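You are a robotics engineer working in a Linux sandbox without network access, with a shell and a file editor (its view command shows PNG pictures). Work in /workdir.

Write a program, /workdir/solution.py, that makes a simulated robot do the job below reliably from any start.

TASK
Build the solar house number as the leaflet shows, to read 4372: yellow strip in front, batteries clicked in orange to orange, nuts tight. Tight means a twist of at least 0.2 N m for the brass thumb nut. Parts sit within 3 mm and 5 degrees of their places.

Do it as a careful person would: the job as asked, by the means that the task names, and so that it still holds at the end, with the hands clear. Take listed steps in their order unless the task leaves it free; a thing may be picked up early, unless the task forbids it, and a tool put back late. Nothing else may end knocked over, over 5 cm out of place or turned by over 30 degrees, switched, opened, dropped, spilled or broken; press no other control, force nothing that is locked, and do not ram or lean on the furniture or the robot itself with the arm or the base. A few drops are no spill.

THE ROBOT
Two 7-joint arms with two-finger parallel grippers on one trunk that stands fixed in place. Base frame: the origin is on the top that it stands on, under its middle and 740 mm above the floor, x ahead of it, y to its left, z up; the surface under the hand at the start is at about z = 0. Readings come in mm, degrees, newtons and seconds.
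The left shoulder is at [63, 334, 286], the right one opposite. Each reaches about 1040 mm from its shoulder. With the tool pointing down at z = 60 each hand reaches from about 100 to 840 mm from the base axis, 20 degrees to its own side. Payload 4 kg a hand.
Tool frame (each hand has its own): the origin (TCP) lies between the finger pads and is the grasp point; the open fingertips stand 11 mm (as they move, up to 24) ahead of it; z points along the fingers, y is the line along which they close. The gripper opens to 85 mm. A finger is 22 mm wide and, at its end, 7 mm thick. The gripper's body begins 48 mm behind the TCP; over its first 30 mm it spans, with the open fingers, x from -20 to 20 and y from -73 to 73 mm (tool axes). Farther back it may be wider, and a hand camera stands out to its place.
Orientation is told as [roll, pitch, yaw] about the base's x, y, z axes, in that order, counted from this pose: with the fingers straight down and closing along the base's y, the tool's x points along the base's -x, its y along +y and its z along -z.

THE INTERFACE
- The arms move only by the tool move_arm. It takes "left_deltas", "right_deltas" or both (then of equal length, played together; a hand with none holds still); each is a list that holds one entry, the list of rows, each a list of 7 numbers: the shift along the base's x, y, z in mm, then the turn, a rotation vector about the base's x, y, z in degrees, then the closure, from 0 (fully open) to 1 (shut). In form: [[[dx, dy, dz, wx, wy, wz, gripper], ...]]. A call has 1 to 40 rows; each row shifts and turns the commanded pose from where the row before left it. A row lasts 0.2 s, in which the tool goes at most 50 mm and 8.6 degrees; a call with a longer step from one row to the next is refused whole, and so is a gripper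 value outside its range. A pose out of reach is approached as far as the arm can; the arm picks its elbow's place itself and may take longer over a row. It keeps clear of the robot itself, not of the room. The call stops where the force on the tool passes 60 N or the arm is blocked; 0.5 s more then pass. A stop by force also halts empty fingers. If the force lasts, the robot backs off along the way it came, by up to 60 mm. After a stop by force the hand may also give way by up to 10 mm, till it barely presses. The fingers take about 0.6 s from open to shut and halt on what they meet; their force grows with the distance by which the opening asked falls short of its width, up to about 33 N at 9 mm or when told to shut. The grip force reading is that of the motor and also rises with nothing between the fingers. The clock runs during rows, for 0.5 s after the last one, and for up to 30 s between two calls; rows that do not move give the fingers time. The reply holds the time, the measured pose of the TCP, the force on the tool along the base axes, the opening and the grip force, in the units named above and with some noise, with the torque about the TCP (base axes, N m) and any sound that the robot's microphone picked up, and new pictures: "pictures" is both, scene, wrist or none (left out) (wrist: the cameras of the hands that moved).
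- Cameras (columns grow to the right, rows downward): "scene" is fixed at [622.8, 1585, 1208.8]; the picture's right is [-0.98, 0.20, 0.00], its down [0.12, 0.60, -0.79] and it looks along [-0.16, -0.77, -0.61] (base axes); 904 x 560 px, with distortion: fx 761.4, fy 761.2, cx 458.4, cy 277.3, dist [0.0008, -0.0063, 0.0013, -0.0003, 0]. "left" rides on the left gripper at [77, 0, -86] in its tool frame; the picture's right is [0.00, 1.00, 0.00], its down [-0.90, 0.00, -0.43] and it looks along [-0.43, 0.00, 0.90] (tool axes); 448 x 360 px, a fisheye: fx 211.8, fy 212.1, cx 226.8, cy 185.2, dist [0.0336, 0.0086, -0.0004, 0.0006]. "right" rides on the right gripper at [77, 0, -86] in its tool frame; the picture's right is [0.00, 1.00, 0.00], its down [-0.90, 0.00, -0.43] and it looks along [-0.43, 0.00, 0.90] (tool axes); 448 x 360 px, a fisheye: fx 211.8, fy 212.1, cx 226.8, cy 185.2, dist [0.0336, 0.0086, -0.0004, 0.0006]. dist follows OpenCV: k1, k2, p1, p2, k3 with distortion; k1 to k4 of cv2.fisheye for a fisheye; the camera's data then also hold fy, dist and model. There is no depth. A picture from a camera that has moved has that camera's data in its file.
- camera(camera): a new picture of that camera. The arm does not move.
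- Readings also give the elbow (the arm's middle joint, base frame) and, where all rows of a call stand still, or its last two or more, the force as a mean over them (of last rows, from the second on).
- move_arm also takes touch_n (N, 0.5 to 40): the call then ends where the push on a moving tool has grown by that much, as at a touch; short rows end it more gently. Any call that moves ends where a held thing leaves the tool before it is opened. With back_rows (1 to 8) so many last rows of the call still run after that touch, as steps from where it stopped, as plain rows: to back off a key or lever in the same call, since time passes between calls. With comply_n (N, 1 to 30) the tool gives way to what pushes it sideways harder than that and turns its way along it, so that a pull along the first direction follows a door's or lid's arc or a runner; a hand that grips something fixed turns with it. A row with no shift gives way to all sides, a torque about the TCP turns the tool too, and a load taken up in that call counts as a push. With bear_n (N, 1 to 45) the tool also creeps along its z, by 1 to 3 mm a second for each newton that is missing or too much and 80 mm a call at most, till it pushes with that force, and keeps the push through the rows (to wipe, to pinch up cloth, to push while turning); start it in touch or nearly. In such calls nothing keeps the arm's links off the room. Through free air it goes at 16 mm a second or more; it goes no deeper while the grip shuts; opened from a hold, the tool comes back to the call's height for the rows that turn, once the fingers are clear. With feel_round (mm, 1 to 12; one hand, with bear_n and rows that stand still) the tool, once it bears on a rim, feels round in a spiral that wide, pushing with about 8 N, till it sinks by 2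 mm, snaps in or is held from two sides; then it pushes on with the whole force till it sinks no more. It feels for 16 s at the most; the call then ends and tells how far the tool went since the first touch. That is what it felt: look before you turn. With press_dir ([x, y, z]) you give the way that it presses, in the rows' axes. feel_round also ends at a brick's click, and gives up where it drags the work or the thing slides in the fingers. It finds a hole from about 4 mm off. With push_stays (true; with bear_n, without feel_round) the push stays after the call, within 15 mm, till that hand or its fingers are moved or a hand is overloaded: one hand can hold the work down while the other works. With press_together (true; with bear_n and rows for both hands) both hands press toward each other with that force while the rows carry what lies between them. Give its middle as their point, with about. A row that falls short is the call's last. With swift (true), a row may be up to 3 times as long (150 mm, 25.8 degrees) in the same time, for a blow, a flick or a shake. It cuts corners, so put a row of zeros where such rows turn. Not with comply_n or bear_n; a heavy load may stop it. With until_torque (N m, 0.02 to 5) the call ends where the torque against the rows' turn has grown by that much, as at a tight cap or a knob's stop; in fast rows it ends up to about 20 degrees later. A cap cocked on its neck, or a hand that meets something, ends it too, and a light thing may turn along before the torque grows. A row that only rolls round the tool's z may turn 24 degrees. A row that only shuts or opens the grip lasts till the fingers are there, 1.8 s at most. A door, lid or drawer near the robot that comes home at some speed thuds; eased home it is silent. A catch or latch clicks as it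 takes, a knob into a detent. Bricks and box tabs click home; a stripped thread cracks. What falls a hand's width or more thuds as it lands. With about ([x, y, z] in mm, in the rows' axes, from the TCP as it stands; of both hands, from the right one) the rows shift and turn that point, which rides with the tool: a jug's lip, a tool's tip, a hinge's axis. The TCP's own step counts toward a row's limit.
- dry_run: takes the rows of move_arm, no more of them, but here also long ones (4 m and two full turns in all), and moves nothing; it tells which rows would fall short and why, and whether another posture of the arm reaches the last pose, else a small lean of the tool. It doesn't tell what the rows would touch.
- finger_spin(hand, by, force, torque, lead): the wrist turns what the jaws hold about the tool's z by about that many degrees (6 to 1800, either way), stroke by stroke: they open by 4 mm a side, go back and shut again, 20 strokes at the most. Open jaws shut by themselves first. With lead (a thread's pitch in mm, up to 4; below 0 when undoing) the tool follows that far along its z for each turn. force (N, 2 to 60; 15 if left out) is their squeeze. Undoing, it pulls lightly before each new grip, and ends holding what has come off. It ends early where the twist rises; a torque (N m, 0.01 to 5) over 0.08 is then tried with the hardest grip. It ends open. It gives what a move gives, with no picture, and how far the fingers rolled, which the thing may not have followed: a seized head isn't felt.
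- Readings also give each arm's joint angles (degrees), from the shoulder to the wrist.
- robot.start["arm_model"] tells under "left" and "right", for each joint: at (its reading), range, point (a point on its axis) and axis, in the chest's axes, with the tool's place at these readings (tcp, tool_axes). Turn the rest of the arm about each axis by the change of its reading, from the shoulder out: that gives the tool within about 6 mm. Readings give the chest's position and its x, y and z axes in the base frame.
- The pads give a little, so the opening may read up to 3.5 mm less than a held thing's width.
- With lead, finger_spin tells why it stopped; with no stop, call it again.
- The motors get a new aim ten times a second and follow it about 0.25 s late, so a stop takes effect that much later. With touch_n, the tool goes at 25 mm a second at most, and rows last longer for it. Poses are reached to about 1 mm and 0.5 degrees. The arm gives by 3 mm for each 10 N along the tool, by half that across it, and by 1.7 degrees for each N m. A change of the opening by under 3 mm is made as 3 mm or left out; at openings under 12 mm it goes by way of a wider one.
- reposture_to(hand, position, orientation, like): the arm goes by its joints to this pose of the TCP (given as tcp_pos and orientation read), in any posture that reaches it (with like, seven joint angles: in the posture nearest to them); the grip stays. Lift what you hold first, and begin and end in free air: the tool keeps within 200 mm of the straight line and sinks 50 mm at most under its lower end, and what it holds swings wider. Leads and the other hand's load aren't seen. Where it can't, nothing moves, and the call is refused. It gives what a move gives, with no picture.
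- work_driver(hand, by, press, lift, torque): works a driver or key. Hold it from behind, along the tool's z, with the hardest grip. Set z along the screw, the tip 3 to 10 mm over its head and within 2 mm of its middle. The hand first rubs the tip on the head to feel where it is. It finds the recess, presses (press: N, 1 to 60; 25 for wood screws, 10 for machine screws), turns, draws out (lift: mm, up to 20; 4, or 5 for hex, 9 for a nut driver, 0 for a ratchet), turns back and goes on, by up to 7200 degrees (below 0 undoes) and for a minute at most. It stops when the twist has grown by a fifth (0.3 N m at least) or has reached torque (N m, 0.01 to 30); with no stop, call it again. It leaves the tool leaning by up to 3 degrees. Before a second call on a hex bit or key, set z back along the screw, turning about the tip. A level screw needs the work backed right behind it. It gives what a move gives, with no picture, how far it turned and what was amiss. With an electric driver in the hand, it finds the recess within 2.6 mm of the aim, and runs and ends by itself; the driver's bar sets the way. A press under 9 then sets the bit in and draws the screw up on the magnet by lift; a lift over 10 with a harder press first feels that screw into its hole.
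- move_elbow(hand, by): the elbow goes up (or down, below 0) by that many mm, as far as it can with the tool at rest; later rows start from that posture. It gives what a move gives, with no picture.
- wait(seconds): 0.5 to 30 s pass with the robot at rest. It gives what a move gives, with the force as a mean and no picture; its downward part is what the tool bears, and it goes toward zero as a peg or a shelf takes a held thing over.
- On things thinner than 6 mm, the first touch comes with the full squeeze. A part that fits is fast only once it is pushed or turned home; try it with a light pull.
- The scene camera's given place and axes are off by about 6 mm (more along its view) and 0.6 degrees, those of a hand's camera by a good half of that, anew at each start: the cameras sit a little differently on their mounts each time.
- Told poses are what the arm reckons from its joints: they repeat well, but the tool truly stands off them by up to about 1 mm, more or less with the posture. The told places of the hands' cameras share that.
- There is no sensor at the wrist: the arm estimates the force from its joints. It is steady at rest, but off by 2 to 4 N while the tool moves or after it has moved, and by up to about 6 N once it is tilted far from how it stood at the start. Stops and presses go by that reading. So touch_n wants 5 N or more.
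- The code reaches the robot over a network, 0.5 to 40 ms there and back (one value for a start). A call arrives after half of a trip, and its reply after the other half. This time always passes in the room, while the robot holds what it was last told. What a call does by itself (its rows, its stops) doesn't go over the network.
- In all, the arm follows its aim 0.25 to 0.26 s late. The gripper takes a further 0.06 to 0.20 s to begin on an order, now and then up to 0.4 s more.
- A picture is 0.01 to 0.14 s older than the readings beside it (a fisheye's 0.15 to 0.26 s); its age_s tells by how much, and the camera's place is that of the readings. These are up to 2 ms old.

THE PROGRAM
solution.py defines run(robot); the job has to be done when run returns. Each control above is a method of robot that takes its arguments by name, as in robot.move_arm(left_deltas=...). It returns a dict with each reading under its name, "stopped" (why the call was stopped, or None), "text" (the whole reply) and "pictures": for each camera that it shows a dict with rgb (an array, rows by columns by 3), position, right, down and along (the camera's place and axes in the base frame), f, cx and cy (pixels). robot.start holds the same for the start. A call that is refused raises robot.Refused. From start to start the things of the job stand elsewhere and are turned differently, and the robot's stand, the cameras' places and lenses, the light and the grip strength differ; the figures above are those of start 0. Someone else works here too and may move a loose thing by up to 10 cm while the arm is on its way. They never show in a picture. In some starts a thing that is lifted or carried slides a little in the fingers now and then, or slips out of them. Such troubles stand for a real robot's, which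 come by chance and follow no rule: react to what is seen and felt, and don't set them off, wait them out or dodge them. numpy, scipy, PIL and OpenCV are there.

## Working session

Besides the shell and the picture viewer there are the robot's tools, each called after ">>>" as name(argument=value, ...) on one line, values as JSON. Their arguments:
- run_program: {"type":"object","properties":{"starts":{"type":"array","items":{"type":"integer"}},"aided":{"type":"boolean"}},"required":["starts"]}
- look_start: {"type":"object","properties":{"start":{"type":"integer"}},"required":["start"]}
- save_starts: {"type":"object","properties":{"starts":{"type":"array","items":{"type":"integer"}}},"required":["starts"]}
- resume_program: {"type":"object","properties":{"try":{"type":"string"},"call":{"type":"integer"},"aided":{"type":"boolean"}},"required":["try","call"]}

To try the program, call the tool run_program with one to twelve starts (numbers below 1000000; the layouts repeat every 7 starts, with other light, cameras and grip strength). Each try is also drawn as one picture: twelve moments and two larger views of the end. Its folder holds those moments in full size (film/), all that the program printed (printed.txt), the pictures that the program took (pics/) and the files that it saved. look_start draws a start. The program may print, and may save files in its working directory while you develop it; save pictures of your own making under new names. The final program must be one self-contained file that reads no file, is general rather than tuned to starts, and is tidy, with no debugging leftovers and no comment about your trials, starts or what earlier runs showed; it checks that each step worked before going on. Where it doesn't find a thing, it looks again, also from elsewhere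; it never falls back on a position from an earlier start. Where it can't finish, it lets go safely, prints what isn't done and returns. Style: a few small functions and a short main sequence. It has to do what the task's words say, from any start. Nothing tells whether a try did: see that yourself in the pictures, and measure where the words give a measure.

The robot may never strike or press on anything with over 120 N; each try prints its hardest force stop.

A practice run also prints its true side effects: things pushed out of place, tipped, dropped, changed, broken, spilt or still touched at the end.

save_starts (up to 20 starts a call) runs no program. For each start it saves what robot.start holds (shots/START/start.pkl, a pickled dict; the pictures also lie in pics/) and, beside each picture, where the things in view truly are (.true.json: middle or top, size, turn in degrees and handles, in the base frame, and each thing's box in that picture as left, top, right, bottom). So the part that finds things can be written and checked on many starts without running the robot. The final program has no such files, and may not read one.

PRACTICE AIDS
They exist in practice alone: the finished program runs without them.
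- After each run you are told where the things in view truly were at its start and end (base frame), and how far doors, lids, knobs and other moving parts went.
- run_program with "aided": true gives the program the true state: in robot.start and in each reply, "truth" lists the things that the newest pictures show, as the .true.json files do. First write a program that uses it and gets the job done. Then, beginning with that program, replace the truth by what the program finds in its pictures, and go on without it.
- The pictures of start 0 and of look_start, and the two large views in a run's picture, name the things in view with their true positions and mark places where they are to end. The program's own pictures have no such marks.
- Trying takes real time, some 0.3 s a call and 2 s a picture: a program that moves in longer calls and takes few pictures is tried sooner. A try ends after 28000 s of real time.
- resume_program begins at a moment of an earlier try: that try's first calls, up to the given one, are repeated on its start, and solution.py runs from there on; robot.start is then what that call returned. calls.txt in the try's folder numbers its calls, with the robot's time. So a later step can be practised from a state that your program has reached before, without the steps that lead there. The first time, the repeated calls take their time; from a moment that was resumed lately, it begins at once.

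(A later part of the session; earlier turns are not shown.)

```bash
cd /workdir; cat src/c_arm.py src/e_robot.py
```

```text
# ---------------------------------------------------------------- arms

TOOL_DOWN = np.diag([-1.0, 1.0, -1.0, 1.0])
UPPER_ARM, FOREARM, WRIST_TO_TCP = 420.8, 314.4, 309.5
PAD = 10  # half the width of a finger pad
LIMIT_MARGIN = np.array([6, 6, 6, 2.5, 6, 5, 8])
ELBOW, HAND, FINGERS = 6, 12, 20  # where these begin in the list of an arm's balls


def fingertip(width):
    """How far the fingertips stand ahead of the TCP at this opening."""
    return np.sqrt(57.15 ** 2 - (width / 2 - 4.9) ** 2) - 32.6


def hand_balls(width):
    """Balls (x, y, z, radius) in the tool frame that fill the gripper, its camera and the wrist."""
    tip = fingertip(width)
    balls = [(0, 0, -100, 44), (0, 0, -145, 44), (0, 0, -195, 45), (0, 0, -250, 56),
             (76, 0, -98, 24), (50, 0, -115, 20), (58, 28, -158, 24), (58, -28, -158, 24)]
    for side in (-1, 1):
        balls += [(x, side * (width / 2 + 4), tip - up, 4.5) for x in (-7, 7) for up in (4.5, 16, 28)]
        balls += [(0, side * (width / 2 + 13), tip - 50, 19), (0, side * (width / 4 + 32), -64, 20)]
    return np.array(balls, float)


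def zyz_angles(rotations, flip):
    sign = -1 if flip else 1
    r = rotations
    return np.stack([np.arctan2(sign * r[:, 1, 2], sign * r[:, 0, 2]), sign * np.arccos(np.clip(r[:, 2, 2], -1, 1)),
                     np.arctan2(sign * r[:, 2, 1], -sign * r[:, 2, 0])], 1)


def waypoints(targets):
    """Poses at short steps along straight moves through the targets."""
    for start, end in zip(targets, targets[1:]):
        step = step_between(start, end)
        count = int(max(np.linalg.norm(step[:3]) / 15, np.linalg.norm(step[3:]) / 6)) + 1
        yield from [advance(start, step * (index + 1) / count) for index in range(count)]


class Chain:
    """The kinematics of one arm; postures are rows of seven joint angles."""

    def __init__(self, model, chest):
        self.limits = np.transpose(model["range"]) + [LIMIT_MARGIN, -LIMIT_MARGIN]
        self.limits[0, [0, 1, 3]], self.limits[1, 0] = (-140, -45, 18), 105  # the arm stays in front, its elbow bent
        self.lay_out(np.add(model["point"], chest), unit(np.array(model["axis"])),
                     pose(np.add(model["tcp"], chest), np.transpose(model["tool_axes"])))
        self.lay_out(*[part[0] for part in self.frames(-np.array([model["at"]]))])
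        self.signs = np.round(self.axes.sum(1))
        self.shoulder = np.array([*self.points[0, :2], self.points[1, 2]])

    def lay_out(self, points, axes, tool):
        self.points, self.axes, self.tool, self.twists = points, axes, tool, np.zeros((7, 1, 4, 4))
        self.twists[:, 0, :3] = np.stack([np.cross(axes, column) for column in (X, Y, Z, -points)], 2)

    def frames(self, postures):
        """Joint points, joint axes and tool pose of each posture."""
        angles = np.radians(postures).T[..., None, None]
        turns = np.eye(4) + np.sin(angles) * self.twists + (1 - np.cos(angles)) * (self.twists @ self.twists)
        links = np.stack(list(itertools.accumulate(turns, np.matmul)), 1)
        points, axes = [(links[..., :3, :3] @ vectors[..., None])[..., 0] for vectors in (self.points, self.axes)]
        return points + links[..., :3, 3], axes, links[:, -1] @ self.tool

    def allows(self, postures):
        return ((postures > self.limits[0]) & (postures < self.limits[1])).all(-1)

    def spans(self, target):
        return 245 < np.linalg.norm(place(target, (0, 0, -WRIST_TO_TCP)) - self.shoulder) < UPPER_ARM + FOREARM - 8

    def converge(self, postures, target):
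        """The postures near the given ones that reach the target, and which of them do."""
        for _ in range(3):
            points, axes, tools = self.frames(postures)
            spin = np.cross(tools[:, :3, :3], target[:3, :3], axis=-2).sum(2) / 2
            error = np.c_[target[:3, 3] - tools[:, :3, 3], 300 * spin]
            columns = np.concatenate([np.cross(axes, tools[:, None, :3, 3] - points), 300 * axes], 2)
            weights = np.linalg.solve(columns.transpose(0, 2, 1) @ columns + 4 * np.eye(6), error[..., None])
            postures = postures + np.degrees(columns @ weights)[..., 0]
        return postures, (np.linalg.norm(error, axis=1) < 1) & self.allows(postures)

    def postures(self, target):
        """Postures that reach the target with the elbow at various places, and how far it is swung aside in each."""
        reach = place(target, (0, 0, -WRIST_TO_TCP)) - self.shoulder
        length, line = np.linalg.norm(reach), unit(reach)
        along = (UPPER_ARM ** 2 - FOREARM ** 2 + length ** 2) / (2 * length)
        up = unit(Z - line * line[2])
        swivel = np.radians([0, -8, 8, -18, 18, -30, 30, -45, 45, -60, 60])[:, None]
        outward = np.cos(swivel) * up + np.sin(swivel) * np.cross(line, up)
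        elbow = line * along + np.sqrt(UPPER_ARM ** 2 - along ** 2) * outward
        upper, lower, hinge = unit(elbow), unit(reach - elbow), unit(np.cross(elbow, reach))
        upper_frame = np.stack([np.cross(hinge, upper), hinge, upper], 2)
        wrist_frame = np.stack([np.cross(hinge, lower), hinge, lower], 1) @ target[:3, :3] @ self.tool[:3, :3].T
        bend = np.arccos((upper * lower).sum(1))
        seeds = np.degrees(np.concatenate([np.c_[zyz_angles(upper_frame, a), bend, zyz_angles(wrist_frame, b)]
                                           for a in (0, 1) for b in (0, 1)])) * self.signs
        postures, reached = self.converge(seeds, target)
        reached &= (np.abs(postures[:, 2]) < 110) & (np.abs(postures[:, 4]) < 120)
        return postures[reached], np.degrees(np.abs(np.tile(swivel[:, 0], 4)))[reached]

    def awkwardness(self, postures):
        """A cost for twisted links and for joints near their limits."""
        cramp = np.clip(20 - np.minimum(postures - self.limits[0], self.limits[1] - postures), 0, None)
        return 0.3 * np.abs(postures[..., [2, 4]]).sum(-1) + cramp @ [1, 1, 1, 0.5, 1, 1, 2]

    def follow(self, postures, targets):
        """The postures passed from each given one on straight tool moves through the targets, and which get through."""
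        passed, through = [postures], np.ones(len(postures), bool)
        for target in waypoints(targets):
            postures, reached = self.converge(postures, target)
            through &= reached & (np.abs(postures - passed[-1]).max(1) < 25)
            passed.append(postures)
        return np.stack(passed, 1), through

    def balls(self, postures, tool_balls):
        """Centres and radii of the balls that fill the arm from the shoulder to what it holds."""
        points, axes, tools = self.frames(postures)
        shoulder, elbow, wrist = np.broadcast_to(self.shoulder, points[:, 0].shape), points[:, 3], points[:, 5]
        links = [shoulder + share * (elbow - shoulder) for share in (0, .17, .33, .5, .67, .83, 1)]
        links += [elbow + share * (wrist - elbow) for share in (.2, .4, .6, .8, 1)]
        hand = tool_balls[:, :3] @ tools[:, :3, :3].transpose(0, 2, 1) + tools[:, None, :3, 3]
        radii = [62, 64, 66, 60, 58, 60, 66, 58, 50, 42, 48, 54]
        return np.concatenate([np.stack(links, 1), hand], 1), np.r_[radii, tool_balls[:, 3]]


# ---------------------------------------------------------------- moving

OPEN, MARGIN, SWITCH_COST = 85, 12, 30
CARRY_HEIGHT, ABOVE_PARTS, ABOVE_LEAFLET = 170, 130, 270


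class Setback(Exception):
    """Something went wrong that another attempt may put right."""


class Blocked(Setback):
    """The arm has no free way to where it should go."""


class Missing(Exception):
    """The job cannot go on."""


class Arm:
    """One arm with its latest readings, its camera and what it holds."""

    def __init__(self, robot, hand):
        self.robot, self.hand, self.closure, self.load, self.kind = robot, hand, 0.0, None, None
        self.chain = Chain(robot.start["arm_model"][hand], robot.start["chest position"])
        self.read(robot.start)
        picture = robot.start["pictures"][hand]
        axes = Rotation.from_matrix(np.transpose([picture["right"], picture["down"], picture["along"]])).as_matrix()
        self.camera = Part(None, inverse(self.pose) @ pose(picture["position"], axes), self)
        self.parked, self.trail = self.joints, [self.joints]

    def read(self, reply):
        def reading(name):
            return np.array(reply[f"{self.hand}_{name}"])

        rotation = Rotation.from_euler("xyz", reading("orientation"), degrees=True).as_matrix()
        self.reply, self.pose = reply, pose(reading("tcp_pos"), rotation) @ TOOL_DOWN
        self.joints, self.width, self.force = reading("joint angles"), reading("grip_width"), reading("ft_force")
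        if self.load and self.width < 4:
            raise Setback(f"the {self.load.kind.name} slipped out of the fingers")

    def play(self, steps, **options):
        rows = [[*map(float, step), self.closure] for step in steps]
        self.read(self.robot.move_arm(**{f"{self.hand}_deltas": [rows]}, **options))

    def move(self, target, pace=35, **options):
        """Go straight to the target; tells whether the call ended early."""
        step = step_between(self.pose, target)
        count = min(int(max(np.linalg.norm(step[:3]) / pace, np.linalg.norm(step[3:]) / 6)) + 1, 40)
        self.play([step / count] * count, **options)
        return bool(self.reply["stopped"])

    def reach(self, target, within=3):
        """Go straight to the target through free air, and correct what the arm falls short."""
        for _ in range(3):
            if self.move(target) or np.linalg.norm(step_between(self.pose, target) / [within, within, 3, 3, 3, 0.7 * within]) < 1:
                break
        if self.reply["stopped"] or gap(self.pose, target)[0] > 5:
            raise Setback("the arm was held up")

    def touch_down(self, target, force, pace=10):
        """Go down toward the target till the hand presses with this force; returns how far above it that is."""
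        for _ in range(3):
            before = self.pose[2, 3]
            if not self.move(shift(z=-6 - 1.2 * force) @ target, pace, touch_n=force):
                raise Setback("nothing was there to touch")
            if min(before - self.pose[2, 3], self.pose[2, 3] - target[2, 3]) < 1.5:
                break
        return self.pose[2, 3] - target[2, 3]

    def aim_jaws(self, width):
        """Set the opening for the next move."""
        self.closure = float(np.clip(1 - width / OPEN, 0, 1))

    def grip(self, width):
        self.aim_jaws(width)
        self.play(np.zeros((1, 6)))

    def swing(self, goal):
        """Go to a posture by the joints."""
        self.trail = [goal, self.joints, *self.trail[:22]]
        for posture in np.linspace(self.joints, goal, int(np.abs(goal - self.joints).max() / 60) + 2)[1:]:
            tool = self.chain.frames([posture])[2][0] @ TOOL_DOWN
            orientation = Rotation.from_matrix(tool[:3, :3]).as_euler("xyz", degrees=True)
            try:
                self.read(self.robot.reposture_to(hand=self.hand, position=tool[:3, 3].tolist(),
                                                  orientation=orientation.tolist(), like=posture.tolist()))
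            except self.robot.Refused:
                for tool in self.chain.frames(np.linspace(self.joints, posture, 5)[1:])[2]:
                    self.reach(tool)
            if self.reply["stopped"]:
                raise Setback("the arm was held up")

    def look(self):
        self.play(np.zeros((1, 6)), pictures="wrist")
        return View(self.reply["pictures"][self.hand], self)

    def balls(self):
        """Balls in the tool frame that fill the hand and what it holds."""
        return np.concatenate([hand_balls(self.width), *([load_balls(self.load)] if self.load else [])])


def load_balls(part):
    low, high = part.kind.shape.bounds
    counts = np.ceil((high - low) / 26).astype(int)
    cell = (high - low) / counts
    centres = place(part.local, low + (np.indices(counts).reshape(3, -1).T + 0.5) * cell)
    return np.c_[centres, np.full(len(centres), np.linalg.norm(cell) / 2)]


def ball_gaps(centres, radii, other_centres, other_radii):
    """How far each ball is from the nearest of the other balls."""
    distances = np.linalg.norm(centres[..., None, :] - other_centres[..., None, :, :], axis=-1)
    return (distances - other_radii).min(-1) - radii


class Bench:
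    """The two arms and what is known of the things around them. One arm works while the other is parked."""

    def __init__(self, robot):
        self.arms = [Arm(robot, hand) for hand in HANDS]
        self.parts, self.floor, self.active = [Part(STAND, shift())], ABOVE_LEAFLET, self.arms[0]
        self.frame, self.lost, self.bare, self.failed, self.random = None, {}, [], [], np.random.default_rng(0)

    def other(self, arm):
        return self.arms[arm is self.arms[0]]

    def room(self, arm, postures, balls, floor, taken=None, beside=None):
        """The least free distance around the arm in each posture.

        The fingers may touch the part to be taken; the other arm is parked or in the posture beside.
        """
        other = self.other(arm)
        centres, radii = arm.chain.balls(postures, balls)
        neighbour = other.chain.balls([other.parked if beside is None else beside], hand_balls(OPEN))
        gaps = [ball_gaps(centres, radii, *neighbour) - 10, centres[:, ELBOW:, 2] - radii[ELBOW:] - floor,
                ball_gaps(centres[:, HAND:], radii[HAND:], centres[:, :ELBOW], radii[:ELBOW]) - 5]
        for part in self.parts:
            if part is not arm.load:
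                some = slice(ELBOW // 2, FINGERS if part is taken else None)
                gaps.append(part.kind.shape.distance(place(inverse(part.pose), centres[:, some])) - radii[some])
        return np.concatenate(gaps, 1).min(1)

    def approach(self, arm, targets, balls, width=OPEN, taken=None):
        """Cost and posture at the first target from which straight moves lead safely through the rest; inf if none."""
        if all(map(arm.chain.spans, targets)):
            postures, swivel = arm.chain.postures(targets[0])
            clear = self.room(arm, postures, balls, self.floor) > MARGIN / 2
            ways, through = arm.chain.follow(postures[clear], targets if clear.any() else [])
            costs = swivel[clear] + arm.chain.awkwardness(ways).max(1) + 0.1 * np.abs(ways[:, 0] - arm.joints).max(1)
            for index in [index for index in costs.argsort() if through[index]][:6]:
                if self.room(arm, ways[index], hand_balls(width), 0, taken).min() > 0.5:
                    return costs[index], ways[index, 0]
        return np.inf, None

    def route(self, arm, goal, clearance):
        """The quickest way to the goal through earlier and random postures that keeps this clearance; empty if none."""
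        def room(postures):
            return self.room(arm, postures, arm.balls(), self.floor, beside=self.other(arm).joints)

        def passable(start, end):
            postures = np.linspace(start, end, int(np.abs(end - start).max() / 2.5) + 2)
            away = np.abs(postures[:, None] - nodes[:2]).max(2)
            return (room(postures) > np.minimum((room(nodes[:2]) - 4 + clearance / 20 * away).min(1), clearance)).all()

        nodes = arm.joints + self.random.choice([0, 0.25, 0.5, 0.75, 1], (500, 1)) * (goal - arm.joints)
        nodes += self.random.normal(size=(500, 7)) * [30, 25, 15, 25, 15, 20, 20] * self.random.uniform(0.1, 1.5, (500, 1))
        nodes = np.r_[[arm.parked], arm.trail, nodes[arm.chain.allows(nodes)]]
        nodes = np.r_[[arm.joints, goal], nodes[room(nodes) > clearance][:130]]
        lengths, checked = np.linalg.norm((nodes[:, None] - nodes) * [1, 1, 1, 1, 1, 1, 0.5], axis=2) + 15, set()
        for _ in range(400):
            path, before = [1], dijkstra(lengths, indices=0, return_predecessors=True)[1]
            while path[0] > 0:
                path.insert(0, before[path[0]])
            if path[0] < 0:
                break
            for a, b in set(zip(path, path[1:])) - checked:
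                checked.add((a, b))
                lengths[a, b] = lengths[b, a] = lengths[a, b] * passable(nodes[a], nodes[b])
            if lengths[path[:-1], path[1:]].all():
                return nodes[path[1:]]
        return []

    def travel(self, arm, goal):
        if np.ptp(arm.chain.balls([arm.joints, goal], arm.balls())[0], axis=0).max() > 10:
            way = next(filter(len, (self.route(arm, goal, clearance) for clearance in (30, 20, 12, 6))), None)
            if way is None:
                raise Blocked("no free way for the arm")
            for posture in way:
                arm.swing(posture)

    def bring(self, arm, goal):
        """Park the other arm and take this one to the posture."""
        self.active, other = arm, self.other(arm)
        self.travel(other, other.parked)
        self.travel(arm, goal)

    def look_at(self, point, towards, distance=320):
        """A view of the point from about this direction, or None if no hand gets there."""
        arms = [self.active] if self.active.load else self.arms
        for lean in (0, 18):
            options = []
            for arm, spin, roll in itertools.product(arms, range(0, 360, 90) if lean else [0], range(0, 360, 45)):
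                camera = shift(*point) @ facing(towards) @ turn(z=spin) @ turn(x=lean) @ turn(z=roll) @ shift(z=-distance)
                cost, posture = self.approach(arm, [camera @ shift(*-arm.camera.local[:3, 3])], arm.balls())
                options.append((cost + SWITCH_COST * (arm is not self.active), arm, posture))
            cost, arm, posture = min(options, key=lambda option: option[0])
            if cost < np.inf:
                with contextlib.suppress(Blocked):
                    self.bring(arm, posture)
                    return arm.look()
        return None


def facing(direction, across=(0.1, 1, 0)):
    """The turn of a tool that comes from this direction and closes about along across."""
    along = -unit(np.asarray(direction, float))
    ahead = unit(np.cross(across, along))
    return pose(rotation=np.c_[ahead, np.cross(along, ahead), along])
```

```bash
cd /workdir; cat src/f_look.py
```

```text
# ---------------------------------------------------------------- keeping track of things

SEARCH_TIME = 4000


def parts_of(bench, kind):
    return [part for part in bench.parts if part.kind is kind]


def loose(bench, kind):
    return [part for part in parts_of(bench, kind) if part.carrier is None]


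def forget(bench, part):
    bench.parts.remove(part)
    bench.lost[part.kind] = part.middle


def on_table(kind, spread):
    """The freedom of a part that rests somewhere within this many mm."""
    return spread, spread, 0, 0, 0, 0 if kind is NUT else spread * 150 / np.ptp(kind.shape.bounds[:, 0])


def measure(part, views, freedom, others, reaches):
    """Fit a guessed part to the views and turn it the way its colours show; returns how well it agrees."""
    for _ in range(2):
        share = fit([(view, part) for view in views], {part: freedom}, others, reaches)[part]
        turned = part.pose @ turn(z=180)
        if part.kind is LEAFLET or resemblance(part.kind, turned, views) < resemblance(part.kind, part.pose, views) + 0.1:
            break
        part.local = turned
    return np.nan_to_num(share)


def resting_parts(kind, rest, views, centre, radius, others, rough=False):
    """The resting parts of this kind whose colours and edges the views show within the radius, the plainest first."""
    parts = [Part(kind, guess) for _, guess in likely_poses(kind, rest, views, centre, radius, 0.5 if rough else 1.25)]
    shares = {part: measure(part, views, on_table(kind, 8), others, (12, 8, 5) if rough else (6, 4, 2)) for part in parts}
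    return [part for part in sorted(parts, key=shares.get, reverse=True) if shares[part] > 0.5]


def fallen_parts(kind, views, centre, radius, others):
    """The parts of this kind that the views show lying in any way within the radius, with how well they agree."""
    guesses = [found for rest in [kind.rest, *kind.falls] for found in likely_poses(kind, rest, views, centre, radius, 0.5)]
    spins, freedom = (range(0, 360, 60), (6, 6, 1.5, 2, 2, 25)) if kind is NUT else ([0], (8, 8, 6, 8, 8, 12))
    shares = {}
    for (_, guess), spin in itertools.product(sorted(guesses, key=lambda found: -found[0])[:18], spins):
        if spin and abs(guess[2, 2]) > 0.99:
            continue
        part = Part(kind, advance(guess, np.r_[np.zeros(5), spin]))
        part.fallen = True
        share = measure(part, views, freedom, others, (8, 6, 4, 3, 2, 1.3))
        part.fallen = False
        if share > 0.5 and -4 < kind.lowest(part.pose) < 28:
            shares[part] = share
            if part.tilt < {RAIL: 2, HOOD: 2, BATTERY: 25}.get(kind, 7):
                part.local = shift(*part.middle) @ turn(z=heading(part.pose)) @ shift(*-kind.middle)
                measure(part, views, on_table(kind, 4), others, (4, 2))
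    return shares


def spot(bench, kind, views, centre, radius, rough=False, fallen=False):
    """Bring up to date which loose parts of this kind lie within the radius; returns the new ones."""
    for part in loose(bench, kind):
        if np.abs(part.pose[:2, 3] - centre[:2]).max() < radius:
            if fit([(view, part) for view in views], {part: on_table(kind, 3)}, bench.parts)[part] < 0.5:
                forget(bench, part)
    for view in views:
        view.hide(bench.parts)
    known, shares = len(bench.parts), dict.fromkeys(resting_parts(kind, kind.rest, views, centre, radius, bench.parts, rough), 0.6)
    shares |= fallen_parts(kind, views, centre, radius, bench.parts) if fallen else {}
    for part in sorted(shares, key=shares.get, reverse=True):
        if len(parts_of(bench, kind)) < kind.count and not any(map(part.overlaps, parts_of(bench, kind))):
            bench.parts.append(part)
    for part in loose(bench, kind):
        if kind is TILE and not part.digit:
            read_digit(part, views, bench.parts)
    return bench.parts[known:]


def calibrate(bench, views):
    """Measure how the cameras sit on the hands, from the finger pads and the long parts."""
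    parts = [part for kind in (FRAME, RAIL, HOOD) for part in loose(bench, kind)]
    freedom = {part: on_table(part.kind, 5) for part in parts} | {arm.camera: (4, 4, 6, 0.6, 0.6, 0.6) for arm in bench.arms}
    fit([(view, part) for view in views for part in parts + [view.arm]], freedom, bench.parts, (8, 5, 3, 2))


def look_round(bench, arm):
    """Views in four directions from above where the hand stands."""
    start = arm.joints
    for angle in np.arange(0, 360, 90) * -np.sign(start[6]):
        bench.travel(arm, start + np.r_[np.zeros(6), angle])
        yield arm.look()


def choose_parking(arm, wall):
    """Pick the posture farthest round and out to the arm's own side that keeps off the wall."""
    side = np.sign(arm.chain.shoulder[1])
    for angle, radius in [(angle, 200) for angle in range(-40, 111, 10)] + [(110, 290), (110, 380)]:
        tool = shift(*arm.chain.shoulder[:2], 430) @ turn(z=side * angle + 180) @ shift(x=-radius) @ TOOL_DOWN
        postures, swivel = arm.chain.postures(tool)
        costs = swivel + arm.chain.awkwardness(postures)
        centres, radii = arm.chain.balls(postures[[costs.argmin()]], hand_balls(OPEN))
        if (wall.kind.shape.distance(place(inverse(wall.pose), centres)) - radii).min() < 4 * MARGIN:
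            return
        arm.parked = postures[costs.argmin()]


def survey(bench):
    """Find the frame, the things to keep clear of and as much of the kit as shows."""
    for arm in bench.arms:
        arm.reach(shift(z=max(0, 360 - arm.pose[2, 3])) @ arm.pose)
    views = [view for arm in bench.arms for view in look_round(bench, arm)]
    for y in (0, 150, -150, None):
        for arm in bench.arms:
            arm.parked = arm.joints
        spot(bench, FRAME, views, (300, 0), 650, rough=True)
        if loose(bench, FRAME):
            bench.frame = loose(bench, FRAME)[0]
            calibrate(bench, views)
            if spot(bench, LEAFLET, views, place(bench.frame.pose, (0, 250, 0)), 250, rough=True):
                break
        if y is None:
            raise Setback("the frame and the leaflet were not found")
        if bench.look_at((300, y, 0), Z, 460):
            views += look_round(bench, bench.active)
    for kind in (HOOD, RAIL, TILE, BATTERY, NUT):
        spot(bench, kind, views, bench.frame.pose[:3, 3], 700)
        if kind is RAIL:
            calibrate(bench, views)
    wall = Part(WALL, back_edge(views, bench.frame.pose) @ shift(y=-15))
    bench.parts.append(wall)
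    bench.floor = ABOVE_PARTS
    for arm in bench.arms:
        choose_parking(arm, wall)


def search_points(bench, start):
    """Points on the table, beginning under the start."""
    points = place(bench.frame.pose, [(x, y, 0) for x in range(-500, 501, 250) for y in (-330, -110, 110)])
    return np.r_[[start * [1, 1, 0]], points[np.linalg.norm(points - start, axis=1).argsort()]]


def inspect(bench, kind, point):
    """Look at a point from four sides for parts of this kind, however they lie; returns the new ones."""
    sides = [(bench.frame.pose @ turn(z=angle))[:3, 0] for angle in (-90, 0, 90, 180)]
    views = [bench.look_at(point, Z + 0.7 * side) or bench.look_at(point, Z + 0.3 * side) for side in sides]
    views = [view for view in views if view]
    return spot(bench, kind, views, point, 200, fallen=True) if views else []


def find(bench, kind, digit):
    """The loose parts of this kind and digit, else tiles that lie on their digit; searches the table for them."""
    unread = [part.middle for part in loose(bench, kind) if not part.digit] + [bench.frame.middle]
    for point in search_points(bench, bench.lost.get(kind, unread[0])):
        parts = loose(bench, kind)
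        wanted = [part for part in parts if part.digit == digit] or [part for part in parts if not part.digit and part.tilt > 20]
        if wanted and kind not in bench.lost:
            return wanted
        if bench.active.reply["time_s"] > SEARCH_TIME:
            break
        for part in inspect(bench, kind, point):
            if np.linalg.norm((part.middle - point)[:2]) > 70 and not part.digit:
                forget(bench, part)
                inspect(bench, kind, part.middle * [1, 1, 0])
        bench.lost.pop(kind, None)
    raise Missing(f"no loose {kind.name} was found")


def track_loose(bench, arm, part, spread):
    """Measure a loose part anew; if it is gone, all parts of its kind are looked for again."""
    if not fit([(arm.look(), part)], {part: on_table(part.kind, spread)}, bench.parts, (5, 3, 2))[part] > 0.5:
        for other in [other for other in loose(bench, part.kind) if other is not part] + [part]:
            forget(bench, other)
        raise Setback(f"the {part.kind.name} is no longer where it was")


def stack(bench):
    """The frame and the long parts that are on it, from the bottom up."""
    return [bench.frame] + [part for kind in (RAIL, HOOD) for part in parts_of(bench, kind) if part.carrier is bench.frame]


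def track_frame(bench, view, spread):
    """Measure the frame anew, and search for it if it has been moved."""
    parts, before = stack(bench), [part.local for part in stack(bench)]
    freedom = {part: (0.4, 0.4, 0.2, 0, 0, 0.15) for part in parts} | {bench.frame: on_table(FRAME, spread)}
    if not fit([(view, part) for part in parts], freedom, bench.parts, (5, 3, 2))[parts[-1]] < 0.45:
        return
    for part, local in zip(parts, before):
        part.local = local
    top = parts[-1]
    for point in search_points(bench, bench.frame.middle)[:6]:
        view = bench.look_at(point, Z, 420)
        if view:
            others = [part for part in bench.parts if part.carrier is None and part is not bench.frame]
            view.hide(others)
            for found in resting_parts(top.kind, shift(z=top.pose[2, 3]), [view], point, 200, others):
                options = [found.pose @ turn(z=angle) @ inverse(top.pose) @ bench.frame.pose for angle in (0, 180)]
                bench.frame.local = min(options, key=lambda option: gap(option, bench.frame.pose)[1])
                raise Setback("the frame has been moved")
    raise Missing("the frame was not found again")


def track_load(bench, view):
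    """Measure how the held part sits in the fingers, and search for its pose if it has sunk or pivoted."""
    load, pads = view.arm.load, 18 * Z
    start, large = load.local, load.kind not in (BATTERY, NUT)

    def attempt(fall, tilt, freedom, reaches):
        load.local = advance(shift(*-fall * view.tool[2, :3]) @ start, np.r_[0, 0, 0, 0, tilt, 0], pads)
        share = np.nan_to_num(fit([(view, load)], {load: freedom}, bench.parts, reaches, pads)[load])
        return share - gap(start, load.local)[1] / 100, load.local

    share, best = attempt(0, 0, (0.4, 0.3, 0.2, 0.5, 0.3, 0.4) if large else (0.8, 0.3, 0, 0, 0.2, 0), (4, 3, 2))
    if share < 0.55 + 0.2 * large:
        freedom = (0.6, 0.3, 2, 1.5, 3, 0.4) if large else (0, 0.3, 2, 0, 3, 0)
        slid = max([attempt(fall, tilt, freedom, (9, 5, 3, 2)) for fall in (0, 4, 9)[:2 + large]
                    for tilt in (0, -8, 8, -16, 16)], key=lambda found: found[0])
        share, best = slid if slid[0] > max(share + 0.15, 0.5) else (share, best)
    load.local = best if share > 0.3 else start
    if share <= 0.3:
        raise Setback(f"the {load.kind.name} sits badly in the fingers")
```

```bash
cd /workdir; cat src/d_vision.py; cat dev/hooks.py; cat dev/t_rand.py
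```

```text
# ---------------------------------------------------------------- measuring in pictures

SIDE_SHADE = np.array([0.78, 0.72, 0.63])
TINTS = {  # ranges of green against purple, red against blue, and log brightness
    WOOD: ((0.01, 0.065), (0.11, 0.28), (-0.55, 9)), BLACK: ((-0.3, 0.1), (-1, 0.3), (-9, -0.75)),
    GREY: ((-0.05, 0.05), (-0.08, 0.07), (-0.75, -0.1)), WHITE: ((-0.05, 0.05), (-0.08, 0.1), (0.05, 9)),
    BLUE: ((-1, 0.03), (-1, 0.01), (-9, 9)), GREEN: ((0.2, 2), (-1, 0.2), (-9, 9)),
    ORANGE: ((-1, -0.01), (0.15, 1), (-9, 9)), YELLOW: ((0.06, 0.3), (0.11, 1), (-9, 9)),
    BRASS: ((0.07, 0.4), (0.11, 1), (-9, 9))}


def likeness(image, colour):
    """From 0 to 1, how much each pixel looks like a thing of this colour."""
    red, green, blue = np.moveaxis(image + 8, -1, 0)
    total = red + green + blue
    features = np.stack([(2 * green - red - blue) / total, (red - blue) / total, np.log(total / 500)], -1)
    low, high = np.transpose(TINTS[colour])
    return np.float32(np.clip(0.5 + np.minimum(features - low, high - features) / [0.03, 0.05, 0.25], 0, 1).prod(-1))


def finger_solids(width):
    """The pads, whose outlines are used, and the links and body that only hide things."""
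    tip, inner = fingertip(width) - 1.2, width / 2 - 0.45
    solids = [box((-22, 22), (-48, 48), (-140, -48), None)]
    for side in (-1, 1):
        links = (([(inner + 5, tip - 4), (inner + 14, tip - 4), (inner + 19, tip - 38), (inner + 5, tip - 38)], 9),
                 ([(inner - 2, tip - 34), (inner + 34, tip - 38), (76, -90), (0, -80)], 22))
        solids += [prism(*[[(x, side * y, z) for y, z in ring] for x in (-half, half)], None) for ring, half in links]
        solids.append(box((-9.55, 9.55), (side * inner, side * (inner + 7.9)), (tip - 37.5, tip), BLACK))
    return solids


class View:
    """A hand camera's picture, balanced so that the table has the colour WOOD."""

    def __init__(self, picture, arm):
        self.arm, self.tool, self.fingers = arm, arm.pose, Shape(finger_solids(arm.width))
        self.focal, self.centre = np.array([picture["f"], picture["fy"]]), np.array([picture["cx"], picture["cy"]])
        self.angles = np.linspace(0, np.pi, 3000)
        self.radii = self.angles * np.polyval([*picture["dist"][::-1], 1], np.minimum(self.angles, 1.5) ** 2)
        image = np.float32(picture["rgb"])
        red, green, blue = image[:240:3, ::3].reshape(-1, 3).T + 1
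        wooden = (red > 70) & (np.abs(green / red - 0.84) < 0.13) & (np.abs(blue / red - 0.58) < 0.2)
        table = np.median([red[wooden], green[wooden], blue[wooden]], axis=1) if wooden.sum() > 300 else WOOD
        self.image = image * np.float32(np.divide(WOOD, table))
        self.likeness = functools.cache(functools.partial(likeness, self.image))
        self.clear = np.ones(image.shape[:2], np.float32)
        self.hide([arm, arm.load] if arm.load else [arm])

    @property
    def camera(self):
        return self.tool @ self.arm.camera.local

    def pixels(self, points):
        local = place(inverse(self.camera), points)
        angle = np.arctan2(np.linalg.norm(local[..., :2], axis=-1), local[..., 2])
        return self.centre + self.focal * unit(local[..., :2]) * np.interp(angle, self.angles, self.radii)[..., None]

    def rays(self, pixels):
        flat = (pixels - self.centre) / self.focal
        angle = np.interp(np.linalg.norm(flat, axis=-1, keepdims=True), self.radii, self.angles)
        return np.concatenate([unit(flat) * np.sin(angle), np.cos(angle)], -1) @ self.camera[:3, :3].T

    def shows(self, pixels):
        size = np.array(self.image.shape[1::-1])
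        inside = ((pixels > 3) & (pixels < size - 4)).all(-1)
        return inside & (np.linalg.norm(pixels - self.centre, axis=-1) < size[0] / 2)

    def colours(self, pixels, image=None):
        grid = np.float32(pixels)
        return cv2.remap(self.image if image is None else image, grid[..., 0], grid[..., 1], cv2.INTER_LINEAR)

    def body(self, part):
        """Shape and pose of a part; an arm stands for its fingers as they were in this picture."""
        if part is self.arm:
            return self.fingers, self.tool
        return part.kind.shape, self.tool @ part.local if part.carrier is self.arm else part.pose

    def hide(self, parts):
        """Leave what these parts cover out of searches."""
        rows, columns = self.clear.shape
        pixels = np.stack(np.mgrid[1.5:columns:4, 1.5:rows:4], -1).reshape(-1, 2)
        clear = self.shows(pixels) & (self.render(pixels, parts)[1][:, 0] < 0)
        self.clear *= cv2.resize(np.float32(clear).reshape(columns // 4, -1).T, (columns, rows)) > 0.9

    def render(self, pixels, parts):
        """The colour expected at each pixel, and the part and face that give it."""
        rays, origin = self.rays(pixels), self.camera[:3, 3]
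        depth, colour = np.full(len(rays), np.inf), np.tile(np.float64(WOOD), (len(rays), 1))
        hits = np.full((len(rays), 2), -1)
        for index, (shape, where) in enumerate(map(self.body, parts)):
            reach, face = shape.cast(place(inverse(where), origin), rays @ where[:3, :3])
            nearer = reach < depth
            light = np.clip(shape.normals[face[nearer]] @ where[2, :3], 0, 1)[:, None]
            colour[nearer] = shape.colours[face[nearer]] * (SIDE_SHADE + light * (1 - SIDE_SHADE))
            depth[nearer], hits[nearer, 0], hits[nearer, 1] = reach[nearer], index, face[nearer]
        return colour, hits


def edge_samples(view, part, others):
    """Points on the part's edges that should show clearly, with their pixels, normals and colour steps."""
    shape, where = view.body(part)
    edges = shape.front_edges(place(inverse(where), view.camera[:3, 3]))
    ends = shape.corners[edges[:, :2]]
    lengths = np.linalg.norm(np.diff(view.pixels(place(where, ends)), axis=1)[:, 0], axis=1)
    counts = np.clip(2.2 * np.sqrt(lengths) - 2, 1, 40).astype(int)
    shares = np.concatenate([np.zeros(0)] + [(np.arange(count) + 0.5) / count for count in counts])[:, None]
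    edges, ends = np.repeat(edges, counts, 0), np.repeat(ends, counts, 0)
    points = ends[:, 0] + shares * (ends[:, 1] - ends[:, 0])
    pixels = view.pixels(place(where, points))
    normals = unit(view.pixels(place(where, points + 0.01 * unit(ends[:, 1] - ends[:, 0]))) - pixels)[:, ::-1] * [1, -1]
    probes = pixels[:, None] + np.array([-0.1, 0.1, -1.4, 1.4, -3, 3])[:, None] * normals[:, None]
    parts = [part] + [other for other in [view.arm, *others] if other is not part]
    colours, hits = view.render(probes.reshape(-1, 2), parts)
    colours, hits = colours.reshape(-1, 6, 3), hits.reshape(-1, 6, 2)[:, :2]
    step = colours[:, 0] - colours[:, 1]
    contrast, clutter = np.linalg.norm(step, axis=1), np.linalg.norm(colours[:, 2:4] - colours[:, :2], axis=2).max(1)
    own = ((hits[..., :1] == 0) & (hits[..., 1:] == edges[:, None, 2:])).any((1, 2))
    if part.kind is TILE:  # the rack may hide a tile's foot; its faint sides tell how it leans
        own &= place(where, points)[:, 2] > 0.7 * place(where, TILE.middle)[2] - 5
    least = 35 if part.kind is TILE and part.fallen else 40
    keep = own & view.shows(pixels) & (contrast > least) & (clutter < contrast / 2) & ~np.isnan(colours).any((1, 2))
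    return points[keep], pixels[keep], normals[keep], step[keep]


def match_edges(view, part, others, reach):
    """Where the part's edges are found within reach pixels: points, pixels, normals and weights (0: not found)."""
    points, pixels, normals, steps = edge_samples(view, part, others)
    if not len(points):
        return points, pixels, normals, np.zeros(0)
    offsets = np.arange(-reach - 1, reach + 1.01, 0.25)
    lines = pixels[:, None] + offsets[:, None] * normals[:, None]
    profiles = sum(view.colours(lines + aside * normals[:, None, ::-1] * [1, -1]) for aside in (-1, 0, 1)) / 3
    hues = unit(steps - 0.8 * steps.mean(1, keepdims=True))
    changes = profiles[:, :-6] - profiles[:, 6:]
    glossy = (part.kind is NUT) & (np.linalg.norm(steps, axis=1, keepdims=True) < 110)  # glare can reverse these steps
    slopes = np.where(glossy, np.linalg.norm(changes, axis=2), np.einsum("nsc,nc->ns", changes, hues))
    before, peak, after, offsets = slopes[:, :-2], slopes[:, 1:-1], slopes[:, 2:], offsets[4:-4]
    merit = np.where((peak >= before) & (peak > after), peak * np.exp(-0.5 * (offsets / (reach + 1)) ** 2), 0)
    best = np.arange(len(points)), merit.argmax(1)
    before, peak, after = before[best], peak[best], after[best]
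    found = (merit[best] > 0) & (peak > np.maximum(8, 0.12 * (steps * hues).sum(1)))
    offset = offsets[best[1]] + found * 0.125 * (after - before) / np.maximum(2 * peak - before - after, 1e-6)
    return points, pixels + offset[:, None] * normals, normals, found * np.minimum(peak / 40, 1)


def edge_errors(matches):
    """The distances in pixels between the modelled edges and the found ones, and their weights."""
    errors = [((view.pixels(place(view.body(part)[1], points)) - pixels) * normals).sum(1)
              for view, part, (points, pixels, normals, _) in matches]
    return np.concatenate(errors), np.concatenate([match[2][3] for match in matches])


def fit(pairs, freedom, others, reaches=(6, 3, 2), pivot=None):
    """Adjust poses until the edges of each (view, part) pair lie on those in the picture.

    freedom gives for each part or camera how far it may be off (mm and degrees, in its carrier's axes).
    Returns how well each part then agrees.
    """
    starts, spread = [item.local for item in freedom], np.concatenate(list(freedom.values()), dtype=float)
    free, state = np.flatnonzero(spread), np.zeros(len(spread))

    def errors_at(values):
        for item, start, step in zip(freedom, starts, (values * spread).reshape(-1, 6)):
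            item.local = advance(start, step, pivot)
        return edge_errors(matches)

    for reach in reaches:
        matches = [(view, part, match_edges(view, part, others, reach)) for view, part in pairs]
        errors, weights = errors_at(state)
        slopes = np.transpose([errors_at(state + 1e-3 * axis)[0] - errors for axis in np.eye(len(state))[free]]) / 1e-3
        change = np.zeros(len(free))
        for scale in (reach, reach / 2, reach / 4, reach / 4):
            trust = weights / (1 + ((errors + slopes @ change) / scale) ** 2) / (0.2 * reach + 0.2) ** 2
            change = -np.linalg.solve(slopes.T * trust @ slopes + np.eye(len(free)), slopes.T * trust @ errors + state[free])
        state[free] += change
        errors_at(state)
    return {part: agreement([match for match in matches if match[1] is part], 0.65 * reach) for _, part in pairs}


def agreement(matches, tolerance):
    """The share of a part's edges that lie on the picture's, in the direction where it is least; nan if hidden."""
    errors, weights = edge_errors(matches)
    if len(errors) < 8:
        return np.nan
    moved = [[(view, part, (points + 0.1 * axis, *rest)) for view, part, (points, *rest) in matches] for axis in (X, Y, Z)]
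    sway = unit(np.transpose([edge_errors(shifted)[0] - errors for shifted in moved]))[:, :2] ** 2
    return min(((weights > 0) & (np.abs(errors) < tolerance)) @ sway / (sway.sum(0) + sway.max(0) + 1e-9))


# ---------------------------------------------------------------- finding things

def seen(views, points, colour):
    """For a grid of points, from 1 (this colour) to -1 (wood), with near views counting most; 0 where none shows it."""
    total = weight = 0
    for view in views:
        pixels = view.pixels(points)
        share = view.colours(pixels, view.clear) * (300 / np.linalg.norm(points - view.camera[:3, 3], axis=-1)) ** 4
        total = total + share * view.colours(pixels, view.likeness(colour) - view.likeness(WOOD))
        weight = weight + share
    return np.float32(total / (weight + 0.005))


def table_grid(centre, radius, step):
    offsets = np.arange(-radius, radius + step, step)
    return np.stack(np.meshgrid(centre[0] + offsets, centre[1] + offsets, [0], indexing="ij"), -1)[:, :, 0]


def marks(kind, rest, margin):
    """Points on a resting part that have a colour (weight above 0) and points around it that lack it (below 0)."""
    corners = place(rest, kind.shape.corners)
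    inner, outer = [], []
    for low, high in zip(corners.min(0)[:2], corners.max(0)):
        count = round(0.75 * np.sqrt(high - low))
        middles = low + (np.arange(count) + 0.5) / count * (high - low)
        inner.append(np.r_[middles[0], middles, middles[-1]])
        outer.append(np.r_[low - margin, middles, high + margin])
    inner, outer = [np.stack(np.meshgrid(*axes, [500]), -1).reshape(-1, 3) for axes in (inner, outer)]
    depth, face = kind.shape.cast(place(inverse(rest), inner), -rest[2, :3])
    colours = [tuple(colour) for colour in kind.shape.colours[face]]
    usable = np.isfinite(depth) & [colour in TINTS for colour in colours]
    inside, around = usable & (inner == outer).all(1), usable & (inner != outer).any(1)
    weights = inside / inside.sum() - around / around.sum()
    return [(*outer[i, :2], round((500 - depth[i]) / 3) * 3, colours[i], weights[i]) for i in np.flatnonzero(usable)]


def likely_poses(kind, rest, views, centre, radius, least):
    """Scores and poses within the radius at which the views show the part's colours, the likeliest first."""
    size = np.ptp(place(rest, kind.shape.corners), axis=0)[:2]
    step = round(np.clip(size.min() / 8, 3, 10))
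    border = int(np.linalg.norm(size) / 2 / step) + 4
    points, template = table_grid(centre, radius + border * step, step), marks(kind, rest, 1.3 * step + 2)
    layers = {(z, colour): seen(views, points + z * Z, colour) for z, colour in {m[2:4] for m in template}}
    count = len(points) - 2 * border
    best, best_yaw = np.zeros((2, count, count), np.float32)
    for yaw in np.arange(0, 360, np.degrees(2 * step / size.max())):
        score = np.zeros_like(best)
        cells = np.rint(place(turn(z=yaw), [mark[:3] for mark in template]) / step).astype(int) + border
        for (row, column, _), (_, _, z, colour, weight) in zip(cells, template):
            score += np.float32(weight) * layers[z, colour][row:row + count, column:column + count]
        best_yaw[score > best], best = yaw, np.maximum(best, score)
    for _ in range(kind.count + 3):
        row, column = np.unravel_index(best.argmax(), best.shape)
        if best[row, column] > least:
            yield best[row, column], shift(*points[row + border, column + border]) @ turn(z=best_yaw[row, column]) @ rest
        cv2.circle(best, (int(column), int(row)), int(size.max() / 2 / step) + 1, 0, -1)


def resemblance(kind, where, views):
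    """How well the coloured pieces of a part in this pose show their colours."""
    return np.sum([seen(views, place(where, [[middle]]), colour) for middle, colour in kind.shape.pieces if colour in TINTS])


def back_edge(views, frame):
    """The pose of the table's edge behind the frame: x along it, y away from the table."""
    points = table_grid(frame[:3, 3], 900, 10)
    wooden, depths, options = -seen(views, points, WHITE), np.arange(250, 900, 5), []
    for yaw in range(-45, 46):
        strips = np.histogram(place(inverse(frame @ turn(z=yaw)), points)[..., 1], depths, weights=wooden)[0]
        beyond = strips[::-1].cumsum()[::-1]
        options.append((beyond.min(), yaw, depths[beyond.argmin()]))
    _, yaw, depth = min(options)
    return frame @ turn(z=yaw) @ shift(y=depth)


def digit_fits(tile, views, parts):
    """How well each digit matches the ink on the tile's front face."""
    xs, zs = np.meshgrid(np.arange(-22, 23, 2), np.arange(14, 77, 2))
    points = place(tile.pose, np.stack([xs, np.full(xs.shape, -4), zs], -1))
    ink, weight = np.zeros((2, *xs.shape))
    for view in views:
        sight = place(inverse(tile.pose), view.camera[:3, 3]) - [0, 0, 45]
        pixels = view.pixels(points)
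        shown = view.shows(pixels) & (view.render(pixels.reshape(-1, 2), [tile, view.arm, *parts])[1][:, 0] == 0).reshape(xs.shape)
        if -unit(sight)[1] > 0.25 and shown.mean() > 0.5:
            share, red = shown * (sight[1] / (sight @ sight)) ** 4, view.colours(pixels)[..., 0]
            ink, weight = ink - share * red / red[shown].mean(), weight + share
    fits = dict.fromkeys(DIGITS, 0)
    for digit, stroke in DIGITS.items() if (weight > 0).mean() > 0.7 else ():
        drawn = cv2.polylines(np.zeros((90, 60), np.float32), [np.add(stroke, (30, 0))], False, 1, 8)
        fits[digit] = np.corrcoef(cv2.blur(drawn, (7, 7))[zs, xs + 30][weight > 0], ink[weight > 0] / weight[weight > 0])[0, 1]
    return fits


def read_digit(tile, views, parts):
    """If the tile's digit is plain to read, note it and turn the tile's pose so that it is in front and upright."""
    start, readings = tile.local, []
    for flip in (turn(), turn(z=180), turn(x=180), turn(y=180)):
        tile.local = start @ shift(*TILE.middle) @ flip @ shift(*-TILE.middle)
        readings += [(fits + 0.05 * tile.local[2, 2], digit, tile.local) for digit, fits in digit_fits(tile, views, parts).items()]
    second, first = sorted(readings, key=lambda reading: reading[0])[-2:]
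    tile.digit, tile.local = first[1:] if first[0] > max(0.7, second[0] + 0.08) else (None, start)

# ---- development hooks
import pickle, time, os
np.set_printoptions(precision=2, suppress=True, linewidth=220)
DEV = dict(n=0, t=0, calls=0, truth=None)
def log(*a):
    with open('log.txt', 'a') as f: print(f"[{DEV['calls']} t{DEV['t']:.0f}]", *a, file=f)
_read = Arm.read
def _dev_read(self, reply):
    DEV['t'] = reply['time_s']
    if reply is not self.robot.start: DEV['calls'] += 1
    if reply.get('truth'): DEV['truth'] = reply['truth']
    extra = [l for l in reply['text'].split('\n') if l and not l.startswith(('left', 'right', 'chest', 'time_s', 'truth', 'stopped', 'picture'))]
    if reply is not self.robot.start and (reply['stopped'] or extra):
        log('  reply', self.hand, np.array(reply[self.hand + '_tcp_pos']), 'f', reply[self.hand + '_ft_force'], 'tq', reply[self.hand + '_ft_torque'], 'w', reply[self.hand + '_grip_width'], '|', str(reply['stopped'])[:110], '|', ' / '.join(extra)[:300])
    _read(self, reply)
Arm.read = _dev_read
_view = View.__init__
def _dev_view(self, picture, arm):
    _view(self, picture, arm)
    DEV['n'] += 1; self.number = DEV['n']
    b = DEV.get('bench')
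    def cname(c): return None if c is None else (c.hand if isinstance(c, Arm) else b.parts.index(c) if c in b.parts else None)
    state = [(p.kind.name, p.local, cname(p.carrier), p.pose) for p in b.parts] if b else []
    pic = dict(picture); pic['rgb'] = np.array(pic['rgb'])
    pickle.dump(dict(pic=pic, truth=arm.reply.get('truth'), tool=arm.pose, w=float(arm.width), hand=arm.hand, mount=arm.camera.local, state=state, joints=arm.joints, t=DEV['t']), open(f'v{self.number:03d}.pkl', 'wb'))
View.__init__ = _dev_view
_bench = Bench.__init__
def _dev_bench(self, robot):
    DEV['bench'] = self; _bench(self, robot)
Bench.__init__ = _dev_bench
def _dev_setback(self, *a):
    Exception.__init__(self, *a); log('SETBACK', *a)
Setback.__init__ = _dev_setback
_route = Bench.route
def _dev_route(self, arm, goal, c):
    t = time.process_time(); r = _route(self, arm, goal, c)
    log('route', arm.hand, arm.joints.round(), '->', goal.round(), 'c', c, 'vias', len(r) - 1, 'cpu %.1f' % (time.process_time() - t)); return r
Bench.route = _dev_route
def _true(part):
    """Error against the truth, where the aided run tells it."""
    T = [t for t in DEV['truth'] or [] if part.kind.name in t['name'] and 'rack' not in t['name']]
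    if not T or not isinstance(part, Part): return ''
    sh = part.kind.shape; c = place(part.pose, [0, 0, {'frame': 64.5, 'rail': 11, 'hood': 12, 'tile': 45, 'battery': 0, 'nut': 8}.get(part.kind.name, 0)])
    t = min(T, key=lambda t: np.linalg.norm(c - t['centre'])); R = turn(z=t['yaw'])[:3, :3]
    return 'err %s yaw %.1f tilt %s' % (((c - t['centre']) @ R).round(1), (heading(part.pose) - t['yaw'] + 90) % 180 - 90, t['tilt'])
_fit = fit
def fit(pairs, freedom, others, reaches=(6, 3, 2), pivot=None):
    before = {p: p.local for p in freedom}; r = _fit(pairs, freedom, others, reaches, pivot)
    if reaches not in ((9, 5, 3, 2), (8, 6, 4, 3, 2, 1.3)) and (len({v for v, _ in pairs}) == 1 or len(freedom) > 1):
        log('fit v%d' % pairs[0][0].number, ' ; '.join('%s %.2f d%s %s' % (p.kind.name if p.kind else 'cam', r.get(p, -1), step_between(before[p], p.local).round(1), _true(p) if p.kind else '') for p in freedom))
    return r
_spot = spot
def spot(bench, kind, views, centre, radius, rough=False, fallen=False):
    t = time.process_time(); r = _spot(bench, kind, views, centre, radius, rough, fallen)
    log('spot', kind.name, [v.number for v in views] if fallen else '', [(p.middle.round().tolist(), round(heading(p.pose)), round(p.tilt), p.digit, 'new' * (p in r)) for p in loose(bench, kind)], 'cpu %.0f' % (time.process_time() - t))
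    if fallen: log('truth', [(t['name'][7:10], t['centre'], t['yaw'], t['tilt']) for t in DEV['truth'] or [] if kind.name in t['name'] and 'rack' not in t['name']])
    return r
_carry_out = carry_out
def carry_out(bench, step):
    log('=====', step.name); return _carry_out(bench, step)
_pick = pick
def pick(bench, part, arm, grip, width, posture):
    log('pick', part.kind.name, arm.hand, 'lean %.0f' % np.degrees(np.arccos(np.clip(-(part.pose @ grip)[2, 2], -1, 1))), posture.round()); return _pick(bench, part, arm, grip, width, posture)
_touch = Arm.touch_down
def _dev_touch(self, target, force, *a):
    e = (self.pose - target)[:2, 3]; r = _touch(self, target, force, *a); log('touch', force, 'height %.2f' % r, 'aside before', e, 'after', (self.pose - target)[:2, 3], 'f', self.force); return r
Arm.touch_down = _dev_touch
_track_load = track_load
def track_load(bench, view):
    before = view.arm.load.local; _track_load(bench, view); d = step_between(before, view.arm.load.local)
    if np.abs(d).max() > 1.5: log('SLID', d.round(1), _true(view.arm.load))
_play = Arm.play
def _dev_play(self, steps, **options):
    _play(self, steps, **options)
    if self.load and self.load.kind is NUT and self.pose[2, 3] < 150: log('   nutmove', list(options), self.pose[:3, 3], 'q7 %.0f' % self.joints[6], 'f', self.force, self.reply[self.hand + '_ft_torque'])
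Arm.play = _dev_play
_fetch_h = fetch
def fetch(bench, step):
    if DEV['t'] > 2600: raise Missing('dev time cap')
    return _fetch_h(bench, step)
SEARCH_TIME = 2400
"""Planner-only dry run with the fake robot: t_rand.py seeds... (seeds below 7: the practice layouts)."""
import sys,os,time,re; sys.path.insert(0,'/workdir/dev'); from fake import Fake; import off
SRC=open(os.environ.get("SOL","/workdir/solution.py")).read()
EDGE={0:(-45,578),1:(-45,533),2:(0,684),3:(0,777),4:(0,737),5:(0,787),6:(0,782)}
def layout(seed):
    if seed<7:
        P=[Part(k,T@k.rest) for k in (FRAME,LEAFLET,HOOD,RAIL,TILE,BATTERY,NUT) for T in off.true_of(seed,k)]
        for p in P:
            if p.kind is TILE: p.digit=dict(four='4',three='3',seven='7',two='2',five='5')[[n for n,L in off.truth(seed).items() if gap(L[0],p.pose)[0]<9][0].split()[1]]
        a,d=EDGE[seed]; return P,turn(z=a-90)@shift(y=d-15)
    g=np.random.default_rng(seed); U=g.uniform
    R=shift(U(400,440),U(-585,-525))@turn(z=135) if g.random()<.3 else shift(U(-40,310),U(-790,-680))@turn(z=90)
    I=inverse(R)
    while 1:
        at=lambda x,y,a:I@shift(U(*x),U(*y))@turn(z=U(-a,a))
        P=[Part(FRAME,at((-10,10),(-485,-425),18)),Part(LEAFLET,at((-150,50),(-235,-150),21)),Part(HOOD,at((350,415),(-480,-350),25)),Part(RAIL,at((-15,15),(-620,-570),18))]
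        rack=at((-375,-315),(-635,-395),30); rest=at((240,330),(-670,-470),33)
        for d,(x,y) in zip('43725',((40,55),(78,-55),(-40,55),(-78,-55),(0,-55))): P.append(Part(TILE,rack@shift(x,y,8))); P[-1].digit=d
        P+=[Part(BATTERY,rest@shift(x,0,13)@turn(z=a)) for x,a in ((-42,90),(0,-90),(42,90))]+[Part(NUT,at((300,500),(-685,-440),30)) for _ in range(2)]
        Q=P+[Part(STAND,shift())]
        pts=lambda p:place(p.pose,np.stack(np.meshgrid(*[np.linspace(*p.kind.shape.bounds[:,i],n) for i,n in enumerate((12,3,2))]),-1).reshape(-1,3))
        if all(b.kind.shape.distance(place(inverse(b.pose),pts(a))).min()>(32 if NUT in (a.kind,b.kind) else 15) for a in P for b in Q if a is not b and not (a.kind is b.kind is not NUT)): return P,I@shift(y=-15)
def setup(seed):
    G={}; exec(SRC,G); globals().update({k:v for k,v in G.items() if not k.startswith('__')})
    r=Fake(G,seed%7); b=Bench(r); P,W=layout(seed); b.parts+=P; b.frame=P[0]; wall=Part(WALL,W); b.parts.append(wall); b.floor=ABOVE_PARTS
    for arm in b.arms: arm.reach(shift(z=60)@arm.pose); choose_parking(arm,wall)
    for n in ('track_loose','track_load','track_frame'): G[n]=lambda *a:None
    Arm.look=lambda s:None; Arm.touch_down=lambda s,T,*f:(s.reach(T),0)[1]; G['resemblance']=lambda *a:1
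    def fpick(bench,part,arm,grip,width,posture):
        g=Arm.grip; Arm.grip=lambda s,w:g(s,w or width); r.hold[arm.hand]=0
        try: G['_p'](bench,part,arm,grip,width,posture)
        finally: Arm.grip=g
    def finspect(bench,kind,point):
        new=[p for p in G['GONE'] if p.kind is kind]; bench.parts+=new; G['GONE']=[p for p in G['GONE'] if p not in new]; return []
    _f=G['forget']; G['GONE']=[]; G['forget']=lambda b,p:(G['GONE'].append(p),_f(b,p)); G['inspect']=finspect
    G['_p']=G['pick']; G['pick']=fpick; r.finger_spin=lambda **k:(r.w.update({k['hand']:38}),dict(r.reply(),stopped='torque asked for'))[1]
    return G,r,b
if __name__=='__main__':
  for st in map(int,sys.argv[1:]):
    os.makedirs(f'/tmp/w/{st}',exist_ok=True); os.chdir(f'/tmp/w/{st}')
    if os.path.exists('log.txt'): os.remove('log.txt')
    G,r,b=setup(st); t=time.time()
    try:
        for s in STEPS: carry_out(b,s)
    except Missing as e: print('MISSING',s.name,e,[p.pose[:2,3].round().tolist() for p in loose(b,s.kind) if p.digit==s.digit])
    L=open('log.txt').read().split('\n'); print('seed',st,'cpu %.0f'%(time.time()-t),'robot %.0f'%r.t,'frame',b.frame.pose[:2,3].round(),round(heading(b.frame.pose)))
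    print('   ',' '.join(re.sub(r'pick (\w)\w+ (\w)\w+ lean ',r'\1\2',l.split('] ',1)[1]).split(' [')[0].replace('SETBACK','!') for l in L if 'pick' in l or 'SETBACK' in l),flush=True)
```

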